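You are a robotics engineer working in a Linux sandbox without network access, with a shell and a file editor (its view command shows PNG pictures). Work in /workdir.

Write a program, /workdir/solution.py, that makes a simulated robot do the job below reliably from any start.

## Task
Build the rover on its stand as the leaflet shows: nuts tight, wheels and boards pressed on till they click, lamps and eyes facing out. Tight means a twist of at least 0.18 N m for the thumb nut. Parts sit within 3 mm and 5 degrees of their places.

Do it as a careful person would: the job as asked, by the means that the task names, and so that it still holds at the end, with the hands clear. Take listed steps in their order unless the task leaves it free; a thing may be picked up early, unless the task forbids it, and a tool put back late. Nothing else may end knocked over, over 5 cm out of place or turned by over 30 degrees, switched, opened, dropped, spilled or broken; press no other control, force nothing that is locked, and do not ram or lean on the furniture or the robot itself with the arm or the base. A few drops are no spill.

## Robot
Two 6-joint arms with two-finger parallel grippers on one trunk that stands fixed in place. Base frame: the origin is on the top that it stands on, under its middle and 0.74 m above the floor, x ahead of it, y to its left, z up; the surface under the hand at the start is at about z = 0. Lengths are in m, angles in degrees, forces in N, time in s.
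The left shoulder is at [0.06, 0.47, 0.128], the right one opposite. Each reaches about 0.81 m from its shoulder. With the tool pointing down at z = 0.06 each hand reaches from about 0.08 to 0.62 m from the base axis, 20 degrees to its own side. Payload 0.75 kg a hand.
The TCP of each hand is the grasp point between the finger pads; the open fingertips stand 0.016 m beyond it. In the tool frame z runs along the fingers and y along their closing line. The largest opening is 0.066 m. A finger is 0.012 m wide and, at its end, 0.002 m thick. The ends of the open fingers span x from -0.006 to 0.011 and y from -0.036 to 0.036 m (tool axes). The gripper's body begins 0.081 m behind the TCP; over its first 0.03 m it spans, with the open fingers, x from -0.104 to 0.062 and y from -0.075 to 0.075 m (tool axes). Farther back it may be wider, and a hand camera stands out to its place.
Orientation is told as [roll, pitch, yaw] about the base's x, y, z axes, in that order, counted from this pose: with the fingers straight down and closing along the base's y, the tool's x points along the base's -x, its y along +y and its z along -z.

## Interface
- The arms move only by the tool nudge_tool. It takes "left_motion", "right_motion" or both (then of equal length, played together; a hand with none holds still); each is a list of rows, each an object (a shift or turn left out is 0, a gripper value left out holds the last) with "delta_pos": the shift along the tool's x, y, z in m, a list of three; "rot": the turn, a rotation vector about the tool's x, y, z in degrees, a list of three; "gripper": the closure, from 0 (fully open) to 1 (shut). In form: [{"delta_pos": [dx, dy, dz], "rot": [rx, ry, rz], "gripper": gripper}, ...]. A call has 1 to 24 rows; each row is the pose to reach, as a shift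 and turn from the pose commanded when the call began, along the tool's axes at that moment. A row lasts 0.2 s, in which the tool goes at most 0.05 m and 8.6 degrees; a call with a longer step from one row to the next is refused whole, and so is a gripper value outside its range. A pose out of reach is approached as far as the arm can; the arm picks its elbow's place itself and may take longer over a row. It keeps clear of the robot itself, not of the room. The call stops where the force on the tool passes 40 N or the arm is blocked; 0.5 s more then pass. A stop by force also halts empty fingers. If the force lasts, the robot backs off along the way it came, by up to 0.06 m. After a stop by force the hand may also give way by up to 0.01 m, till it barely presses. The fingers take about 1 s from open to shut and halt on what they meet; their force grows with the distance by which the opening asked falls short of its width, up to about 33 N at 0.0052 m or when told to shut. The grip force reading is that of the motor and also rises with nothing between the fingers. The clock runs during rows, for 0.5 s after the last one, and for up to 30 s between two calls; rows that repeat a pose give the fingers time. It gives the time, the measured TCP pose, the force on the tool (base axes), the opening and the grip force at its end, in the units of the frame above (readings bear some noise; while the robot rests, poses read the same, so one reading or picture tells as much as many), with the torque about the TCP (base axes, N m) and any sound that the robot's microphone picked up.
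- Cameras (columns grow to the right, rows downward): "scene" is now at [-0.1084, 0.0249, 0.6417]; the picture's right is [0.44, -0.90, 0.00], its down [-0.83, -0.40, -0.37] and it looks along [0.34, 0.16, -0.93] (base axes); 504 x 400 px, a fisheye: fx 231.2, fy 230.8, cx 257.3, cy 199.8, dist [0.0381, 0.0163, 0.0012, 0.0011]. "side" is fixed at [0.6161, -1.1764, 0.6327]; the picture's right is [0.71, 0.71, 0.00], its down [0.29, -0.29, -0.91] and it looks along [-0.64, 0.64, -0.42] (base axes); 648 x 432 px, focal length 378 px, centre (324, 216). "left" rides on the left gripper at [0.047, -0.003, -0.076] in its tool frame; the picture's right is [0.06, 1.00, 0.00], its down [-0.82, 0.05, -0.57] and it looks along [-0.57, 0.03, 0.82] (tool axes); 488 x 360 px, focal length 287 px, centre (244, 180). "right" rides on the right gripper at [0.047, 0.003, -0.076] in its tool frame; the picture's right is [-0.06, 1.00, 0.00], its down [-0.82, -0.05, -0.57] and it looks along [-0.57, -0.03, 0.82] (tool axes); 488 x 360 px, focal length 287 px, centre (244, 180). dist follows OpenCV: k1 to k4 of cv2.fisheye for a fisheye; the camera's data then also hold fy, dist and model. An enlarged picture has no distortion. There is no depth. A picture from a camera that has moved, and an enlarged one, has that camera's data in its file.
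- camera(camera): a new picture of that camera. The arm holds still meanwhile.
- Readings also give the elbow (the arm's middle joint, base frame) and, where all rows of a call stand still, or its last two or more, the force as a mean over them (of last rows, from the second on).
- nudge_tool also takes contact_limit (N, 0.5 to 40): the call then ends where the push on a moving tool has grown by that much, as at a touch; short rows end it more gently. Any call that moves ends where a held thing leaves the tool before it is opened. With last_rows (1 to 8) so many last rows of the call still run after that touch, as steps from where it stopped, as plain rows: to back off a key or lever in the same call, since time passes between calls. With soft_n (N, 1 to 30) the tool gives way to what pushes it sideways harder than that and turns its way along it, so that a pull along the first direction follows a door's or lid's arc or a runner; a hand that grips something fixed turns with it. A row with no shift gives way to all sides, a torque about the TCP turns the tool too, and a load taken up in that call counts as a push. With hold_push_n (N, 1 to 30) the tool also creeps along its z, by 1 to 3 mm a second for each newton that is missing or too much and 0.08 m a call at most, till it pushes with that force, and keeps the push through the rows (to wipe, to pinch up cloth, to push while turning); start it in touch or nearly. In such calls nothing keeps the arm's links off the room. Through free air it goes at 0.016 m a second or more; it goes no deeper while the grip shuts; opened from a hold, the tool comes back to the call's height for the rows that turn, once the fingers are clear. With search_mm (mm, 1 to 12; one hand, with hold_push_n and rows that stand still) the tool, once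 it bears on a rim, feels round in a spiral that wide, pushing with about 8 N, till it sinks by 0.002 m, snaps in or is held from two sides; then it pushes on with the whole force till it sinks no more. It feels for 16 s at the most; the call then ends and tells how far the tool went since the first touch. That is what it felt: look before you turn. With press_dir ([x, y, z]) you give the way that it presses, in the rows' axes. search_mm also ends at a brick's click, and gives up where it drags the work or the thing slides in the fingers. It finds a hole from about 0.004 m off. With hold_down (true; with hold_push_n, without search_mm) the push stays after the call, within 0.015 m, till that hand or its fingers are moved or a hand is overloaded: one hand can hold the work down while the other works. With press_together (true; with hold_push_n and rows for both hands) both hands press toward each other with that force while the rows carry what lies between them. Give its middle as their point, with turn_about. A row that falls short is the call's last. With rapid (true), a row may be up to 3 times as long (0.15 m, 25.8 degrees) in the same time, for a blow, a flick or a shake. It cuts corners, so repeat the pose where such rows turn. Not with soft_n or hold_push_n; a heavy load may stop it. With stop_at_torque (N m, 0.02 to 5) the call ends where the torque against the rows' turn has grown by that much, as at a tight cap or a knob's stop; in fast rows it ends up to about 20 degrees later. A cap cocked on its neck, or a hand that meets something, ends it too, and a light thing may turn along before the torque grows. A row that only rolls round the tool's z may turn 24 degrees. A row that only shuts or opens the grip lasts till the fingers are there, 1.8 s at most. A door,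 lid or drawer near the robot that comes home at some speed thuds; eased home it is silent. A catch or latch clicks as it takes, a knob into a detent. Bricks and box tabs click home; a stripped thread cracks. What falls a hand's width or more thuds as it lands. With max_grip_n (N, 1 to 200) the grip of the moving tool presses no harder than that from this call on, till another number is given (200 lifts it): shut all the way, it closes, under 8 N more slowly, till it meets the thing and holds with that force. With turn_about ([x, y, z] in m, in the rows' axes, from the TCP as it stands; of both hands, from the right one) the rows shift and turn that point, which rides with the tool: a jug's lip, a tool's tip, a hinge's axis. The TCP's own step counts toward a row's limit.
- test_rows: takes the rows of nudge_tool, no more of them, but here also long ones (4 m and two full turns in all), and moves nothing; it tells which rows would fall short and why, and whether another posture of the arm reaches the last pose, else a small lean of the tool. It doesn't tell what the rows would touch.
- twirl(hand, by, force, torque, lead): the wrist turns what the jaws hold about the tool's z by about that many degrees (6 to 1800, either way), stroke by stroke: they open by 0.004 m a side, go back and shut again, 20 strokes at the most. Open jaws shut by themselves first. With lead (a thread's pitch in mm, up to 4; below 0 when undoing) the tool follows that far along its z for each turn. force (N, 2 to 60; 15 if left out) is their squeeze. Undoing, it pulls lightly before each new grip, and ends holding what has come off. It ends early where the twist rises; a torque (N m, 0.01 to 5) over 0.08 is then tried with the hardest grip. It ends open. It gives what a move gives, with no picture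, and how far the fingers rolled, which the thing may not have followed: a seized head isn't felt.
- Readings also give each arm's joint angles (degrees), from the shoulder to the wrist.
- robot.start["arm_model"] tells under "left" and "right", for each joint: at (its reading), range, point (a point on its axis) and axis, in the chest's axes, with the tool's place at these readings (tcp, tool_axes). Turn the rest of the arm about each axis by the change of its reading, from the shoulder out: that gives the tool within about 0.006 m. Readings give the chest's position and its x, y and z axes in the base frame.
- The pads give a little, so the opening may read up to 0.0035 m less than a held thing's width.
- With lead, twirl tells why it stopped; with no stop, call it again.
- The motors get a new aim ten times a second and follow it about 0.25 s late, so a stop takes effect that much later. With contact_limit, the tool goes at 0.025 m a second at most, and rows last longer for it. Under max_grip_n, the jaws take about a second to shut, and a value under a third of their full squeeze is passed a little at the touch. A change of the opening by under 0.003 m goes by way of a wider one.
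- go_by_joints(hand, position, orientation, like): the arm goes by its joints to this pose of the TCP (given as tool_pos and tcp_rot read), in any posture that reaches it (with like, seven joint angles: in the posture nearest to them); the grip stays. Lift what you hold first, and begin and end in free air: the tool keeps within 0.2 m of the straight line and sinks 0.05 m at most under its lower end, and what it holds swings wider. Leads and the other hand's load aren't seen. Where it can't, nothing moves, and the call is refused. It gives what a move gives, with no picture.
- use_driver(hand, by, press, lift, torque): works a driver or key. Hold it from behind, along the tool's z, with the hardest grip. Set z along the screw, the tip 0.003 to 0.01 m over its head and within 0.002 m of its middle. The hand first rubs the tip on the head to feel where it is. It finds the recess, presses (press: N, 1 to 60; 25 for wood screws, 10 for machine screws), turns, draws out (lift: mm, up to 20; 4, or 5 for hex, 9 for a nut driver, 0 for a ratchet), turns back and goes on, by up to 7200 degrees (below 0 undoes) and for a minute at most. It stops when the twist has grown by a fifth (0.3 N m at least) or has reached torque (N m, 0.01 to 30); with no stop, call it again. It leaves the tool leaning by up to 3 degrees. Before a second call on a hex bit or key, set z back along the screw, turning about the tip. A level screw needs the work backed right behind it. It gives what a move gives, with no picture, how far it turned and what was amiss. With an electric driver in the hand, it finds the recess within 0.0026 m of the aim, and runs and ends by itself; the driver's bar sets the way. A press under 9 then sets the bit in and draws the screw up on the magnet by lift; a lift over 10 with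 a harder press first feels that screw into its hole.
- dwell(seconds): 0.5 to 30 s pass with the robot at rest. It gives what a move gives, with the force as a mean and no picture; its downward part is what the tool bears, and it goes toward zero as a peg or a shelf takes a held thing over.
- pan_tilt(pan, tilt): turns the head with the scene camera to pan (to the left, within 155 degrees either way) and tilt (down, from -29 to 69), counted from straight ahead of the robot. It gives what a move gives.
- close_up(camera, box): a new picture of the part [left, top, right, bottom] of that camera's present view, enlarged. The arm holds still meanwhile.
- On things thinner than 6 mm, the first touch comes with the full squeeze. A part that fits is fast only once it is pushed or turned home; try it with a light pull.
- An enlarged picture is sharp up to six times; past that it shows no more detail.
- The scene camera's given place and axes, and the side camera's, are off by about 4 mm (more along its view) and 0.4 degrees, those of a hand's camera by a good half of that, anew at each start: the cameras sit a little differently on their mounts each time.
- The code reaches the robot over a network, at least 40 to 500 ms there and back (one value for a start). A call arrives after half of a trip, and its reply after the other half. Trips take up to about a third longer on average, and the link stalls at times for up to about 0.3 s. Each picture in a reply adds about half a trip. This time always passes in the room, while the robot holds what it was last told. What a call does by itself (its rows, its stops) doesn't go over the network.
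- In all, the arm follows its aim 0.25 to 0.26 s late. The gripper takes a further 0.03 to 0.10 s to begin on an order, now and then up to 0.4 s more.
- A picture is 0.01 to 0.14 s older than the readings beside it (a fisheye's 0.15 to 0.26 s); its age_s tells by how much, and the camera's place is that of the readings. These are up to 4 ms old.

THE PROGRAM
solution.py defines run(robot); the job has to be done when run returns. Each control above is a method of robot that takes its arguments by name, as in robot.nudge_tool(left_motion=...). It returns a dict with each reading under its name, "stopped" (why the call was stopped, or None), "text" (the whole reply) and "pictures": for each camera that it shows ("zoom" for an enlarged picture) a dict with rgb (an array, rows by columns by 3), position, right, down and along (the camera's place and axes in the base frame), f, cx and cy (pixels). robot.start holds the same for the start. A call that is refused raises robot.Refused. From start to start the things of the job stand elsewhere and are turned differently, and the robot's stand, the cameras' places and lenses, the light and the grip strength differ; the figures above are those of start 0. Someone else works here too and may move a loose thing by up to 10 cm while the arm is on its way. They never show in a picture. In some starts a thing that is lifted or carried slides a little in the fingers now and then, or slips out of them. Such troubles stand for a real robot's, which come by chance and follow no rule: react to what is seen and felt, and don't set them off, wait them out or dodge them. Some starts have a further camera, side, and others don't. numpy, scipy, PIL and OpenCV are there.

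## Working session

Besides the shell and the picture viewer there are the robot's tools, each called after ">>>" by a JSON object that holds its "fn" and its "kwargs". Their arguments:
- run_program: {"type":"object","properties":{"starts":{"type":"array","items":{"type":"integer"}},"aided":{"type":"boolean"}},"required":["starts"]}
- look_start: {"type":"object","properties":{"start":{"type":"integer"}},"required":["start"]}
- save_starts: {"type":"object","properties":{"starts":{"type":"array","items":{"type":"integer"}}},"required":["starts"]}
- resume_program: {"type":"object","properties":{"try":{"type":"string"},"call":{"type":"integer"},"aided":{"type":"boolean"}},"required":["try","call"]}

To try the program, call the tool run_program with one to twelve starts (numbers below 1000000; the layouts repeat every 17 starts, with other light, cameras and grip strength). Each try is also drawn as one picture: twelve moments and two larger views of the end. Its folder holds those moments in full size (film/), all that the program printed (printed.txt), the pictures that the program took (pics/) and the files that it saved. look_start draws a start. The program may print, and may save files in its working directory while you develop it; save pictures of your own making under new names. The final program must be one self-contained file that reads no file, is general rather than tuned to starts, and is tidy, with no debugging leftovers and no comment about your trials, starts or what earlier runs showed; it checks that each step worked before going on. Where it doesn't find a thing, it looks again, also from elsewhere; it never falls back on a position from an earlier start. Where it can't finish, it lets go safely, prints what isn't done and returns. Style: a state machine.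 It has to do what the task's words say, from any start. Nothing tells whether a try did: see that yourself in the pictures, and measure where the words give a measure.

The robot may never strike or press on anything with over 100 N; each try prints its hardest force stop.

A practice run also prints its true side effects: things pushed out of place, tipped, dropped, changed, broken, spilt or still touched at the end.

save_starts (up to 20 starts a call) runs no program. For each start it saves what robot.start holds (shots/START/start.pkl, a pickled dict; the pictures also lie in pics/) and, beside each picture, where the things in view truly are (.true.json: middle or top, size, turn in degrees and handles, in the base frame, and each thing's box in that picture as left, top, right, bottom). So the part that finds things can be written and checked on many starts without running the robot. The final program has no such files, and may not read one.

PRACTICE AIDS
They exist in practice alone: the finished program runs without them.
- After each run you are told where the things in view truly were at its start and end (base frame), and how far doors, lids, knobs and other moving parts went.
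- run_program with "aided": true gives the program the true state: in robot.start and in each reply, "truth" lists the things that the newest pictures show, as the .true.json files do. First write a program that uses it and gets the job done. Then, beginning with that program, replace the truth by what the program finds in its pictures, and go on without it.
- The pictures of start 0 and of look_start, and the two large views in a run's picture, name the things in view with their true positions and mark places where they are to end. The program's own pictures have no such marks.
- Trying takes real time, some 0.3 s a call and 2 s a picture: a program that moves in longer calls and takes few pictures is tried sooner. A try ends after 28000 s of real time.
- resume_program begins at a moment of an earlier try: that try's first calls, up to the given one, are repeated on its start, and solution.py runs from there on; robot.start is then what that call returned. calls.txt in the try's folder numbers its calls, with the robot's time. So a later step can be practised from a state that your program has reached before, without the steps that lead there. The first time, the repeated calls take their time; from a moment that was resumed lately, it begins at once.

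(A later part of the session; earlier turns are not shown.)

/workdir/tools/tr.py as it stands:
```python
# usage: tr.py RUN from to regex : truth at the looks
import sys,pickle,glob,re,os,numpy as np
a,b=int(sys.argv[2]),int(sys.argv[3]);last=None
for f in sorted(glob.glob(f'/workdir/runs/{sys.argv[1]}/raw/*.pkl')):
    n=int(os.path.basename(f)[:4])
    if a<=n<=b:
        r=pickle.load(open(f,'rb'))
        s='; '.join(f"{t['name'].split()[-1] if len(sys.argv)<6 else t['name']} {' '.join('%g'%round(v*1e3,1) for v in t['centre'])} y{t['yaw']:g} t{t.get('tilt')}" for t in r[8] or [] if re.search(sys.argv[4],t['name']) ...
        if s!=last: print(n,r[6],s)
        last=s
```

```bash
cd /workdir && python3 tools/b.py 023_start1 790 1145 'mv z' | grep -v -E "^(9[0-9][0-9]|10[0-5][0-9]) roll" | sed -E 's/ lag / /; s/ axis / /; s/ T / /' | cut -c1-120 | awk '{printf "%s; ", $0} NR%3==0{print ""}'; python3 tools/tr.py 023_start1 790 1140 'nut' | sed -E 's/nut 17[0-9][^;]*;?//' | tr '\n' ';'
```

```text
790 == approach front nut r yaw 4>4 tilt 0 w 25.2 screw; 793 m.79/114 s[-.3 .1 3.2 0 0 0] ; 793 == take front nut ; 
795 m.84/41 s[-.3 .2 3.2 0 0 0] ; 797 grip 0 -> 24.4 28.9; 799 m.80/86 s[-.4 .4 3.2 -.1 .1 .4] h[.7 0 1.2 0 0 0] ; 
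799 == screw front nut ; 801 grip 34.0 -> 34.6 .0; 802 roll 80.1 -.11 [1.1 .6 7.9] .0 -.05 34.6; 
809 roll 170.1 .42 [.1 2.4 10.8] -.03 -.1 34.6; 810 roll -9.0 -.43 [2.2 -.2 10.8] -.07 -.07 23.2; 811 roll 79.9 .13 [.2 -.2 11.3] .01 -.06 34.0; 
816 roll 170.2 .32 [-.3 2.7 11] .02 -.07 34.0; 817 roll -9.0 -.47 [2.2 .4 11.2] -.03 -.05 23.3; 818 roll 79.6 .39 [.1 .6 10.8] .03 -.07 34.6; 
824 roll 170.0 .54 [.6 1.5 10.9] -.01 -.1 34.6; 825 roll -9.2 -.25 [1 .4 11.1] -.03 -.06 23.4; 826 roll 79.9 .11 [-.3 .5 10.9] -.04 -.09 34.5; 
827 stand [-.1 -.3 0 0 0 -.1] m.59/313; 827 right hand [-.2 0 .1 0 -.1 0] m.58/327; 834 roll 170.2 .37 [-.2 2.5 10.4] -.01 -.09 34.5; 
835 roll -9.0 -.46 [1.1 .4 10.8] .0 -.03 23.0; 836 roll 79.4 .57 [-.3 .3 10.8] -.01 -.1 34.2; 838 roll 170.0 .51 [.3 2.6 10.8] .0 -.09 34.2; 
839 roll -8.9 -.57 [1.1 .3 10.9] .03 -.01 23.7; 840 roll 79.8 .18 [-1 .1 10.7] -.01 -.08 34.2; 841 stand [-.3 .1 0 0 0 -.1] m.57/313; 
841 right hand [-.2 0 .2 0 0 0] m.56/324; 841 == tighten front nut ; 842 roll 85.2 .31 [-.7 .1 10.9] .0 -.08 34.2; 
846 roll 107.7 .29 [2.2 -.3 5.8] .0 -.08 34.2; 847 grip 0 -> 24.4 29.9; 848 roll 103.4 -.36 [2.2 -.4 5.9] .03 -.02 24.4; 
849 roll 98.3 -.31 [2.3 -.5 5.9] -.03 -.06 24.4; 850 roll 93.4 -.35 [2.4 -.5 6] -.04 -.06 24.4; 851 roll 88.5 -.5 [2.5 -.6 6] -.02 -.04 24.4; 
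852 roll 83.4 -.36 [2.6 -.4 6.1] -.02 -.05 24.4; 853 roll 78.4 -.39 [2.8 -.3 6.2] -.05 -.06 24.4; 854 roll 73.4 -.38 [2.8 -.2 6.2] .0 -.04 24.4; 
855 roll 68.4 -.38 [2.9 -.1 6.2] -.01 -.04 24.4; 856 roll 63.2 -.18 [2.8 0 6.2] .01 -.04 24.4; 858 roll 85.3 .22 [2.4 .2 6.4] .02 -.06 34.6; 
860 roll 107.5 .52 [1.8 1.5 6.7] -.03 -.11 34.6; 861 grip 0 -> 24.3 29.0; 862 roll 103.3 -.28 [1.8 1.2 6.7] -.02 -.05 24.3; 
863 roll 98.3 -.27 [2 1.1 6.7] -.03 -.06 24.3; 864 roll 93.4 -.36 [2.2 .7 6.8] -.02 -.05 24.3; 865 roll 88.4 -.36 [2.3 .7 6.9] -.05 -.06 24.3; 
866 roll 83.3 -.26 [2.4 .7 6.9] -.04 -.06 24.3; 867 roll 78.4 -.39 [2.5 .7 6.9] -.02 -.05 24.3; 868 roll 73.4 -.35 [2.5 .8 7] -.04 -.06 24.3; 
869 roll 68.3 -.29 [2.5 .8 7] -.03 -.06 24.3; 870 roll 63.7 -.68 [2.6 .8 7.1] -.06 -.05 24.3; 872 roll 85.1 .42 [2.1 1.3 7.2] -.01 -.09 34.2; 
883 roll 107.6 .39 [2.5 1.4 6.3] .0 -.08 34.2; 884 grip 0 -> 24.5 28.8; 885 roll 103.5 -.48 [2.3 1 6.3] .02 -.02 24.5; 
886 roll 98.4 -.41 [2.4 1 6.3] -.02 -.04 24.5; 887 roll 93.5 -.48 [2.5 1 6.3] -.05 -.06 24.5; 888 roll 88.1 -.1 [2.6 .4 6.4] -.04 -.07 24.5; 
889 roll 83.2 -.2 [2.6 .7 6.4] .0 -.05 24.5; 890 roll 78.2 -.2 [2.6 .7 6.3] .0 -.05 24.5; 891 roll 73.6 -.57 [3.4 .9 7.7] -.03 -.04 24.5; 
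892 roll 68.3 -.27 [3.5 1.1 8] -.03 -.06 24.5; 893 roll 63.3 -.3 [2.9 1.1 7] -.04 -.06 24.5; 895 roll 85.4 .14 [2.2 1 7.1] .01 -.06 34.5; 
905 grip 0 -> 24.3 29.0; 919 grip 0 -> 24.5 29.5; 939 grip 0 -> 24.6 28.6; 
958 grip 0 -> 24.7 29.4; 981 grip 0 -> 24.4 29.0; 995 grip 0 -> 24.4 28.8; 
1011 grip 0 -> 24.6 28.9; 1027 grip 0 -> 23.8 28.6; 1050 grip 0 -> 24.0 28.9; 
1061 roll 85.2 .33 [2.2 .5 7.1] -.01 -.09 34.0; 1065 roll 107.7 .33 [2.1 -1.1 4.9] -.01 -.09 34.0; 1066 grip 0 -> 23.7 28.9; 
1067 roll 103.2 -.18 [2.1 -.8 5.2] -.01 -.05 23.7; 1068 roll 98.2 -.17 [2.3 -.1 5.3] -.01 -.05 23.7; 1069 roll 93.4 -.38 [2.3 -.1 5.1] -.05 -.06 23.7; 
1070 roll 88.0 .03 [2.4 -.4 5.3] -.03 -.08 23.7; 1071 roll 83.3 -.27 [2.5 -.2 5.3] -.03 -.06 23.7; 1072 roll 78.1 -.08 [2.4 -.7 6.3] -.01 -.06 23.7; 
1073 roll 73.3 -.27 [2.6 -.1 6.3] .01 -.04 23.7; 1074 roll 68.1 -.08 [2.7 -.3 6.7] .02 -.05 23.7; 1075 roll 63.3 -.26 [2.7 -.5 8.5] -.04 -.06 23.7; 
1077 roll 85.2 .33 [2.5 -1.3 8.4] .01 -.08 33.8; 1085 roll 107.7 .32 [1.2 -1.3 6.4] .01 -.08 34.1; 1086 grip 0 -> 10.0 28.7; 
1087 roll 103.3 -.27 [.4 -.6 7] -.01 -.05 10.0; 1087 !! trouble PartLost it is not on its post; 1087 == retreat front nut ; 
1089 grip 16.0 -> 15.9 .1; 1090 == choose front nut ; 1090 == search front nut ; 
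1094 candidates 10s .56 [113 -14 87] [-5 123 -127]; .52 [61 43 84] [90 -2 -2]; .51 [109 90 87] [-90 8 -8]; .25 [88 88 73; 1102 candidates 14s .32 [108 -14 87] [89 4 5]; .20 [107 -16 7] [-180 11 0]; .15 [99 2 13] [-3 -90 -3];; 1102 m.37/172 d[0 0 0 0 0 0] ; 
1112 candidates 16s .34 [49 45 84] [2 -91 2];; 1112 m.39/271 d[0 0 0 0 0 0] ; 1120 candidates 16s .40 [102 99 87] [66 71 -66]; .22 [121 91 13] [-79 -51 51]; .22 [95 90 7] [0 0 6];; 
1120 m.51/186 d[0 0 0 0 0 0] ; 1120 == choose front nut ; 1124 == acquaint front nut ; 
1128 == choose front nut ; 1132 == approach front nut l yaw -85>0 tilt 52 w 25.2 [110 180 4]; 1135 m.38/76 d[-3.6 -9.7 -.1 -.1 0 3.4] g1; 
1135 !! trouble PartLost it is not where it was; 1135 == retreat front nut ; 1137 grip 66.0 -> 66.2 .1; 
1138 >> left hand out of reach, approached as far as the arm can: row 7 (row 7: joint 5 at its end (1 is at the shoulder; 1138 !! trouble Stopped out of reach; 1138 == retreat front nut ; 
1140 grip 66.0 -> 66.2 .0; 1141 >> left hand out of reach, approached as far as the arm can: row 2 (row 2: joint 5 at its end (1 is at the shoulder; 1141 !! trouble Stopped out of reach; 
1141 == retreat front nut ; 1141 !! SystemError('stop'); 793 approach nut 70 40 82 y133 t0; ;799 take nut 70 41 82 y133 t0; ;812 screw nut 71 41 82 y-60 t0; ;819 screw nut 71 41 82 y120 t0; ;827 screw nut 71 41 83 y-60 t0; ;837 screw nut 71 41 83 y119 t0; ;841 screw nut 71 41 84 y-61 t0; ;859 tighten nut 71 40 84 y-16 t0; ;873 tighten nut 71 40 84 y27 t0; ;896 tighten nut 71 40 84 y71 t0; ;917 tighten nut 71 40 84 y115 t0; ;931 tighten nut 71 40 85 y159 t0; ;951 tighten nut 71 40 85 y-157 t0; ;970 tighten nut 71 40 85 y-113 t0; ;993 tighten nut 71 40 85 y-68 t0; ;1007 tighten nut 71 40 85 y-17 t0; ;1023 tighten nut 71 40 85 y34 t0; ;1039 tighten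 nut 71 40 85 y83 t0; ;1062 tighten nut 71 40 85 y128 t0; ;1078 tighten nut 67 35 85 y169 t57; ;1099 search nut 60 46 90 y177 t82; ;
```

```bash
cd /workdir && wc -l src/*.py && ls tools dev
```

```text
   83 src/a_geometry.py
  182 src/b_shapes.py
  151 src/c_kit.py
  205 src/d_vision.py
  381 src/e_arm.py
  344 src/f_bench.py
   74 src/g_leaflet.py
  112 src/h_planner.py
  511 src/i_job.py
 2043 total
dev:
__pycache__
an1.py
an10.py
an11.py
an12.py
an2.py
an3.py
an4.py
an5.py
an6.py
an7.py
an8.py
an9.py
ba.py
ba2.py
ba3.py
base.py
dry.py
fing.py
harness.py
kin.py
lib.py
mock.py
models.py
ortho.py
ov.py
params.json
plot.py
rawlib.py
reg.py
replay.py
stiff.py

tools:
__pycache__
b.py
build.sh
fr.py
hov.py
ins.py
l.sh
lg.py
mont.py
ov.py
shares.py
show.py
snd.py
st.sh
stub.py
sub.py
tb.py
tr.py
```

```bash
cd /workdir && cat src/i_job.py
```

```text
# ---------------------------------------------------------------- the job

class SiteLost(Trouble):
    """The hand's camera does not show the tray or the stand where it was."""


class PartLost(Trouble):
    """The part is not where it was."""


class Job:
    """The state machine. Each state does one thing, checks it, and names the next state."""

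    MOST_SETBACKS = 9  # for one step
    NUT_OPENING = 34.0
    NUT_RISE = 6.2  # how high a nut rests on the start of its thread, whose pitch is 1 mm
    NUT_TORQUE = 0.29  # N m

    def __init__(self, robot):
        self.link = Link(robot)
        self.arms = [Arm(self.link, 'left'), Arm(self.link, 'right')]
        self.bench = Bench(self.link, self.arms)
        self.todo, self.reviewed = list(LEAFLET), False
        self.arm, self.plan, self.origin, self.held = self.arms[1], None, None, None
        self.trouble, self.setbacks, self.failed = None, 0, []
        self.lost, self.searches = False, 0
        self.clicked, self.went_home, self.open_latches, self.turned = False, False, 0, 0.0
        self.state = 'survey'

    def run(self):
        while self.state:
            try:
                self.state = getattr(self, self.state)()
            except Trouble as trouble:
                self.trouble, self.setbacks = trouble, self.setbacks + 1
                self.lost = self.lost or isinstance(trouble, PartLost)
                if self.setbacks > self.MOST_SETBACKS + 6:
                    self.state = 'report'
                elif self.state != 'survey':
                    self.state = 'retreat'

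    # States: finding the way

    def survey(self):
        """Clear the head's view, and find the trays and the stand."""
        self.link.call('pan_tilt', pan=(0, 15, -15)[self.setbacks % 3], tilt=68)
        for arm in self.arms:
            arm.reset_aim()
            arm.travel(shift(x=-15 * (self.setbacks % 3)) @ arm.home, 150, Arm.OPEN)
            if not self.bench.locate_camera(arm):
                raise Trouble('the fingers are not seen')
        if not self.bench.survey():
            raise Trouble('the kit is not found')
        self.setbacks = 0
        return 'choose'

    def choose(self):
        """Pick the arm and the grip for the next part."""
        self.plan = None
        if self.setbacks > self.MOST_SETBACKS or (self.reviewed and not self.todo):
            return 'finish'
        if not self.todo:
            return 'review'
        if self.lost:
            return 'search'
        bench, step, plan = self.bench, self.todo[0], None
        if self.arm is self.nearest_arm():
            plan = Planner(bench, step, [self.arm], self.failed).direct()
        if not plan:
            self.park()
            plan = Planner(bench, step, self.arms, self.failed).plan()
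        if not plan:
            self.failed = []
            raise PartLost('no grip reaches it')
        self.arm = plan.arm
        if self.unknown_sites():
            return 'acquaint'
        self.plan, self.part.local = plan, self.part.local @ plan.like
        return 'approach'

    def acquaint(self):
        """Let an arm learn where its hand truly is over a tray or the stand."""
        arm, site = self.arm, self.unknown_sites()[0]
        arm.work_at(site)
        if site is self.bench.stand:
            self.go(site.pose @ shift(-25, 0, max(125, self.bench.top(site) + 50)))
            self.look()
            self.go(site.pose @ shift(-25, 0, self.bench.top(site) + 20))
        else:
            self.go(shift(150, np.sign(site.pose[1, 3]) * 235, 140))
        self.look()
        arm.known.add(site)
        return 'choose'

    # States: moving a part

    def approach(self):
        """Bring the open hand over the part, and see that it is there."""
        part = self.part
        self.arm.work_at(self.bench.site_of(part))
        self.go(part.pose @ self.plan.hold @ shift(z=42), Arm.OPEN)
        if self.bench.locate_part(self.look(part), part, UNMOVED if self.is_engaged() else RESTING) < 0.4:
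            raise PartLost('it is not where it was')
        return 'take'

    def take(self):
        """Close the fingers on the part, see how it sits in them, and lift it."""
        arm, part, plan = self.arm, self.part, self.plan
        rise = shift(z=min(carry(inv(plan.hold), part.shape.box())[:, 2].max(), 20) + 5)
        arm.move(part.pose @ plan.hold @ rise, opening=self.widest_opening())
        self.bench.locate_part(self.look(), part, UNMOVED)
        goal = part.pose @ plan.hold
        arm.settle(goal @ rise, 1.2, 4)
        arm.move(goal, 4)
        arm.settle(goal, 1.2, 1.0)
        arm.grip(0, max_grip_n=200)
        if not self.grips():
            raise PartLost(f'the fingers closed to {arm.opening:.1f} mm')
        self.origin, engaged = part.pose, self.is_engaged()
        views = self.look(part)
        slip = untwist(inv(arm.hand.pose) @ part.pose @ plan.hold)
        part.pose = arm.hand.pose @ twist(slip * [1, 0, 1, 0, 1, 0]) @ inv(plan.hold)
        arm.pads.local = shift(z=3)
        part.attach(arm.pads)
        self.bench.locate_part(views, part, GRIPPED)
        self.held = arm.pads.local
        if engaged:
            return plan.step.finish
        self.turned = 0.0
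        arm.move(shift(z=16) @ arm.hand.pose, 3)
        return 'bring'

    def bring(self):
        """Carry the part to where both it and its seat are in sight, with a look before going down."""
        self.arm.work_at(self.bench.site_of(self.base))
        aside = shift(-25, 30) if self.part.shape.size > LARGE else shift()
        goal = shift(z=30 if self.is_sideways() else 18) @ self.hand_at(self.plan.step.entry + 5) @ aside
        above = self.bench.top(self.arm.site) + self.bench.hang(self.arm, goal) - goal[2, 3]
        if above > 0:
            self.go(shift(z=above + 10) @ goal)
            self.look()
        self.go(goal)
        self.check_hold()
        return 'insert'

    def insert(self):
        """Feel the part into its lead-in."""
        entry = self.plan.step.entry
        for attempt in range(5):
            self.arm.move(self.hand_at(entry + 5), 6)
            self.check_hold()
            self.arm.settle(self.hand_at(entry + 2), 0.7, 2, self.way())
            for radius in 0, 1.8 + 0.5 * attempt:
                self.push(max(entry - 5, 0.5), radius)
                if self.clicked or self.short() < entry - 2.5:
                    return self.plan.step.finish
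        raise Trouble('it does not go in')

    def lower(self):
        """Set the part all the way down; where it sticks, lift it a little and line it up again."""
        for radius in 0, 0.8, 1.5:
            if self.short() < 1.2:
                break
            if radius:
                self.arm.settle(self.hand_at(min(self.short() + 3, self.plan.step.entry - 1.5)), 0.5, 1, self.way(), 3)
            self.push(-2, radius)
        return 'release'

    def press(self):
        """Press the part on, ever harder, till it clicks; with no click, try it with a light pull."""
        for beyond, radius in product(self.plan.step.presses, (0, 1.2)):
            if not self.clicked:
                self.push(-beyond, radius)
        if not self.clicked:
            self.push(5)
            if self.short() > 2.5 and 'pop' not in self.link.sounds:
                raise Trouble('it does not click')
            self.push(-1)
        return 'release'

    def squeeze(self):
        """Press a part again that may have popped off its latch."""
        for beyond, radius in (self.plan.step.presses[0], 0), (1.5 * self.plan.step.presses[0], 1.2):
            if 'snap' not in self.link.sounds:
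                self.push(-beyond, radius)
        return 'release'

    def release(self):
        """Open the fingers and draw them clear."""
        rest = dot((self.seat() @ self.plan.hold - self.arm.hand.pose)[:3, 3], self.way())
        self.went_home = self.plan.step.finish != 'lower' or max(rest, self.short()) < 2
        self.let_go(self.plan.width + Planner.LEAVING_GAP)
        self.back_off()
        return 'inspect'

    def inspect(self):
        """See that the part stayed in its place."""
        part, step = self.part, self.todo[0]
        part.pose = self.seat()
        views = self.study(self.seat() @ self.plan.hold @ shift(z=42))
        if self.bench.locate_part(views, part, SEATED if self.went_home else PERCHED) < 0.33:
            raise PartLost('it is not in its place')
        if not self.is_final():
            self.setbacks += 1
            return 'choose'
        if not self.bench.is_home(step):
            raise Trouble('it sits askew')
        if step.finish != 'lower':
            part.pose = self.seat()
        self.tick_off()
        return 'choose'

    # States: a nut

    def screw(self):
        """Run the nut most of the way down with wide, light strokes."""
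        arm = self.arm
        if not self.turned:
            self.push(self.NUT_RISE - 3)
        self.let_go(self.NUT_OPENING)
        middle = float(np.clip(arm.joints[5], -80, 80))
        self.straddle(middle, TCP_TO_HAND[0, 3], 10)
        first, last = arm.farthest_roll(90), arm.farthest_roll(-90)
        while self.turned + first - last < 360 * (self.NUT_RISE - 0.6):
            arm.roll(first, self.NUT_OPENING)
            arm.roll(last, 0, max_grip_n=10)
            self.count_turn(first - last)
            if arm.twist() > 0.1:
                break
            self.straddle(middle, TCP_TO_HAND[0, 3], 10)
        return 'tighten'

    def tighten(self):
        """Turn the nut from flat to flat with a hard grip till the wrist feels enough torque."""
        arm = self.arm
        middle = float(np.clip(arm.posture(self.seat() @ self.plan.hold)[5], -148, 148))
        for _ in range(20):
            self.straddle(middle, 0.8, 5.5)
            arm.roll(middle + 22.5, self.NUT_OPENING)
            arm.grip(0, max_grip_n=200)
            for wrist in middle + np.arange(17.5, -23, -5):
                arm.roll(wrist, 0)
                self.count_turn(5)
                if arm.twist() > self.NUT_TORQUE:
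                    return 'release'
            arm.relax()
        raise PartLost('it does not get tight')

    # States: setbacks and the end

    def retreat(self):
        """Get clear after a trouble. If the site may have moved, look at it from the head."""
        arm, trouble = self.arm, self.trouble
        arm.reset_aim()
        if self.plan:
            self.failed.append(self.plan)
        if self.is_carrying() and not self.grips():
            self.part.attach(self.bench.site_near(self.part.middle))
            self.part.pose = shift(z=TRAY_FLOOR - self.part.corners[:, 2].min()) @ self.part.pose
            self.lost = True
        elif self.is_carrying() and self.bench.is_entered(self.todo[0]):
            self.let_go(self.plan.width + Planner.LEAVING_GAP)
        if not self.is_carrying():
            self.plan = None
            arm.grip(min(Arm.OPEN, arm.opening + 6))
            self.back_off()
        elif norm((self.seat() - self.part.pose)[:3, 3]) < self.plan.step.entry + 2:
            arm.move(self.hand_at(self.plan.step.entry + 5), 3)
        if isinstance(trouble, (SiteLost, Stopped)) and arm.site:
            self.park()
            self.bench.refind(arm.site)
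        if not self.is_carrying():
            return 'choose'
        self.lost = False
        if self.is_final() and (not isinstance(trouble, SiteLost) or self.setbacks > 2):
            self.plan = replace(self.plan, step=Planner(self.bench, self.todo[0]).setting_down(self.origin))
        return 'bring' if self.setbacks <= self.MOST_SETBACKS + 2 else 'finish'

    def search(self):
        """Look for a lost part from the head, nearby at first and then all over the bench.
        A hand then looks at the likeliest places, and where the part was last."""
        bench, part, last = self.bench, self.part, self.part.pose
        self.park()
        self.searches += 1
        if self.searches % 2:
            centre, radius, views = np.r_[part.middle[:2], 10], 130, bench.overview([part.middle])[0]
        else:
            centre, radius, views = np.r_[160, 0, 10], 480, bench.overview()[0]
        places = [pose for _, pose in bench.candidates(part, views, centre, radius, 2, last)[:3]]
        try:
            self.lost = not any(self.is_near(place, last) for place in (*places, last))
        finally:
            if self.lost:
                part.pose = last
        if self.lost:
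            raise PartLost('it is not found')
        self.searches = 0
        return 'choose'

    def review(self):
        """Look the deck over from two sides. A part that is not seen in its place is done again."""
        bench = self.bench
        self.arm.work_at(bench.stand)
        self.reviewed = True
        fit = Fit(self.study(self.vantage(bench.named['green board'])), bench.parts, bench.scene, {bench.stand: FLAT * 0.1}, (4,))
        for step in LEAFLET:
            share, seen = fit.match([bench.named[step.part]])
            if bench.named[step.base].rides_on(bench.named['deck']) and seen > 40 and share < 0.25:
                self.todo.append(step)
        return 'choose'

    def finish(self):
        """Set down what the hand still holds, and park it."""
        if self.is_carrying():
            with suppress(Stopped):
                self.arm.move(shift(z=-self.part.corners[:, 2].min()) @ self.arm.hand.pose, 4, contact_limit=8)
            self.let_go(self.plan.width + Planner.LEAVING_GAP)
            self.back_off()
        self.park()
        return 'report'

    def report(self):
        if self.todo:
            print(f'Stopped at the {self.todo[0].part}: {self.trouble}.')
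            print('Not done:', ', '.join(step.part for step in self.todo))
        else:
            print('The rover is built.')

    # What the states ask

    @property
    def part(self):
        return self.bench.named[self.todo[0].part]

    @property
    def base(self):
        return self.bench.named[self.plan.step.base]

    def seat(self):
        return self.bench.seat(self.plan.step)

    def way(self):
        return self.bench.way(self.plan.step)

    def short(self):
        return self.bench.short(self.plan.step)

    def hand_at(self, short):
        """Where the hand is when the part in it is this far from home."""
        return shift(*-short * self.way()) @ self.seat() @ inv(self.part.pose) @ self.arm.hand.pose

    def is_final(self):
        return self.plan.step is self.todo[0]

    def is_engaged(self):
        """Whether the part is on its latch or thread, from which it must not be pulled."""
        return self.todo[0].finish != 'lower' and self.bench.is_entered(self.todo[0])

    def is_sideways(self):
        return self.way()[2] > -0.5

    def is_carrying(self):
        return bool(self.todo) and self.part.rides_on(self.arm.hand)

    def grips(self):
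        """Whether the fingers stand as far apart as the part is wide, less what the pads give."""
        return abs(self.arm.opening + 1.2 - self.plan.width) < 3

    def unlatched(self):
        """How many latches are open, going by the clicks and pops."""
        sounds = self.link.sounds
        return self.open_latches + (self.todo[0].finish == 'press') + sounds.count('pop') - sounds.count('snap')

    def nearest_arm(self):
        return min(self.arms, key=lambda arm: arm.distance(self.part.pose))

    def unknown_sites(self):
        return [site for site in (self.bench.site_of(self.part), self.bench.stand) if site not in self.arm.known]

    def widest_opening(self):
        """How far the fingers may open round the part."""
        hand = self.part.pose @ self.plan.hold
        openings = np.minimum(Arm.OPEN, self.plan.width + np.linspace(Planner.TAKING_GAP, Planner.LEAVING_GAP, 4))
        return next((opening for opening in openings if self.bench.room(self.arm, hand, opening, self.part) > 2), openings[-1])

    def vantage(self, part):
        """A pose from which the hand sees a part from above."""
        above = shift(*part.middle[:2], max(part.corners[:, 2].max() + 40, self.bench.top(self.arm.site) + 15))
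        return self.first_free([above @ turn(z=angle) for angle in (0, 45, -45, 90, -90, 135, -135)], above)

    def first_free(self, poses, otherwise):
        """The first of the poses to which the open hand can go."""
        arm = self.arm
        return next((pose for pose in map(arm.leaned, poses)
                     if arm.reaches(pose) and self.bench.room(arm, pose, Arm.OPEN) > 4 and arm.clears_body(pose)), otherwise)

    # What the states do

    def park(self):
        if not self.arm.is_parked():
            self.go(self.arm.home)
            self.arm.reset_aim()

    def go(self, goal, opening=None):
        arm = self.arm
        if norm((goal - arm.hand.pose)[:2, 3]) < 6 and norm(untwist(inv(goal) @ arm.hand.pose)[3:]) < 5:
            arm.move(arm.leaned(goal), opening=opening)
        else:
            arm.travel(goal, self.bench.travel_height(arm, goal), opening)

    def look(self, part=None, touching=False):
        """Take pictures from the hand, and correct from them where it is. While the hand is
        touching, the rover may rock, and a push from the side may slide the stand."""
        bench = self.bench
        views = bench.views(self.arm, part)
        if touching and (self.is_sideways() or self.plan.step.finish == 'screw'):
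            bench.locate(views, bench.group(bench.stand), bench.stand, FLAT * 1.5, slide=10)
        if bench.locate_hand(self.arm, views, self.part if self.todo else None) < (0.25 if touching else 0.5):
            raise SiteLost('the hand does not see what it should')
        return views

    def study(self, pose):
        """Look from a pose and from beside it, which tells heights too."""
        raised = shift(z=max(0, self.bench.top(self.arm.site) + 10 - pose[2, 3])) @ pose
        beside = self.first_free([raised @ shift(y=y) for y in (45, -45)], shift(z=20) @ raised)
        views = []
        for place in pose, beside:
            self.go(place, Arm.OPEN)
            views += [view.fixed() for view in self.look(self.part if self.todo else None)]
        return views

    def is_near(self, place, last):
        """Look whether the lost part, last seen at `last`, lies near a place, and how."""
        bench, part = self.bench, self.part
        part.pose = place
        if self.arm is not self.nearest_arm():
            self.park()
            self.arm = self.nearest_arm()
        self.arm.work_at(bench.site_near(part.middle))
        part.attach(self.arm.site)
        views = self.study(self.vantage(part))
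        part.pose = bench.candidates(part, views, part.middle, 25, part.shape.size / 50, last)[0][1]
        return bench.locate_part(views, part, UNMOVED) > 0.45

    def check_hold(self, touching=False):
        """Measure how the part sits in the fingers."""
        part, pads = self.part, self.arm.pads
        if not self.grips():
            raise PartLost('it has left the fingers')
        pads.local = self.held
        share = self.bench.locate_part(self.look(part, touching), part, CARRIED if self.is_final() else CARRIED[:1])
        if np.abs(untwist(inv(self.held) @ pads.local)).max() > 1.4:
            self.held = pads.local
        if share < 0.25 and self.is_final():
            raise Trouble('it is not seen in the fingers')

    def push(self, short, radius=0.0):
        """Aim the part this far short of home and see where it got to. With a radius, it first
        circles under a light load."""
        arm, heard = self.arm, len(self.link.sounds)
        if radius:
            arm.wiggle(self.hand_at(max(short, self.short() - 3)), self.way(), radius)
        arm.move(self.hand_at(short), np.clip(abs(self.short() - short) / 8, 1.5, 4), free=False)
        arm.relax()
        self.check_hold(touching=True)
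        self.clicked = 'snap' in self.link.sounds[heard:] and self.short() < 3.5

    def let_go(self, opening):
        self.arm.relax()
        self.part.attach(self.base)
        self.arm.grip(min(Arm.OPEN, opening))

    def back_off(self):
        self.arm.move(self.arm.leaned(self.arm.hand.pose @ shift(z=25)), 4)

    def straddle(self, wrist, ahead, height):
        """Set the open fingertips round the nut, at a height over the deck, its axis `ahead` of their middle."""
        arm = self.arm
        arm.roll(wrist, self.NUT_OPENING)
        self.look(touching=True)
        goal = shift(*self.seat()[:3, 3]) @ turn(z=heading(arm.hand.pose)) @ shift(-ahead, 0, height)
        if norm((goal - arm.hand.pose)[:3, 3]) > 1.2:
            arm.settle(goal, 0.8, 0.7, tries=8)
            arm.relax()

    def count_turn(self, angle):
        if not self.grips():
            raise PartLost('it is not on its post')
        self.turned += angle
        self.part.pose = self.seat() @ shift(z=max(0, self.NUT_RISE - self.turned / 360))

    def tick_off(self):
        """Close a step. While a latch has popped, the wheels or the boards are pressed again, up and down the stack."""
        sounds, unlatched, step = self.link.sounds, self.unlatched(), self.todo.pop(0)
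        self.setbacks, self.failed = 0, []
        self.open_latches = max(0, unlatched) if 'pop' in sounds or step.finish == 'squeeze' else 0
        sounds.clear()
        if not self.open_latches:
            self.todo = [other for other in self.todo if other.finish != 'squeeze']
        elif step.finish != 'squeeze':
            pressed = [other for other in LEAFLET if other.finish == 'press' and other not in self.todo]
            pressed = [other for other in pressed if other.way[2] == pressed[-1].way[2]]
            self.todo[:0] = [replace(other, finish='squeeze') for other in pressed + pressed[-2::-1]]
        elif not self.todo or self.todo[0].finish != 'squeeze':
            self.open_latches = 0


def run(robot):
    Job(robot).run()
```

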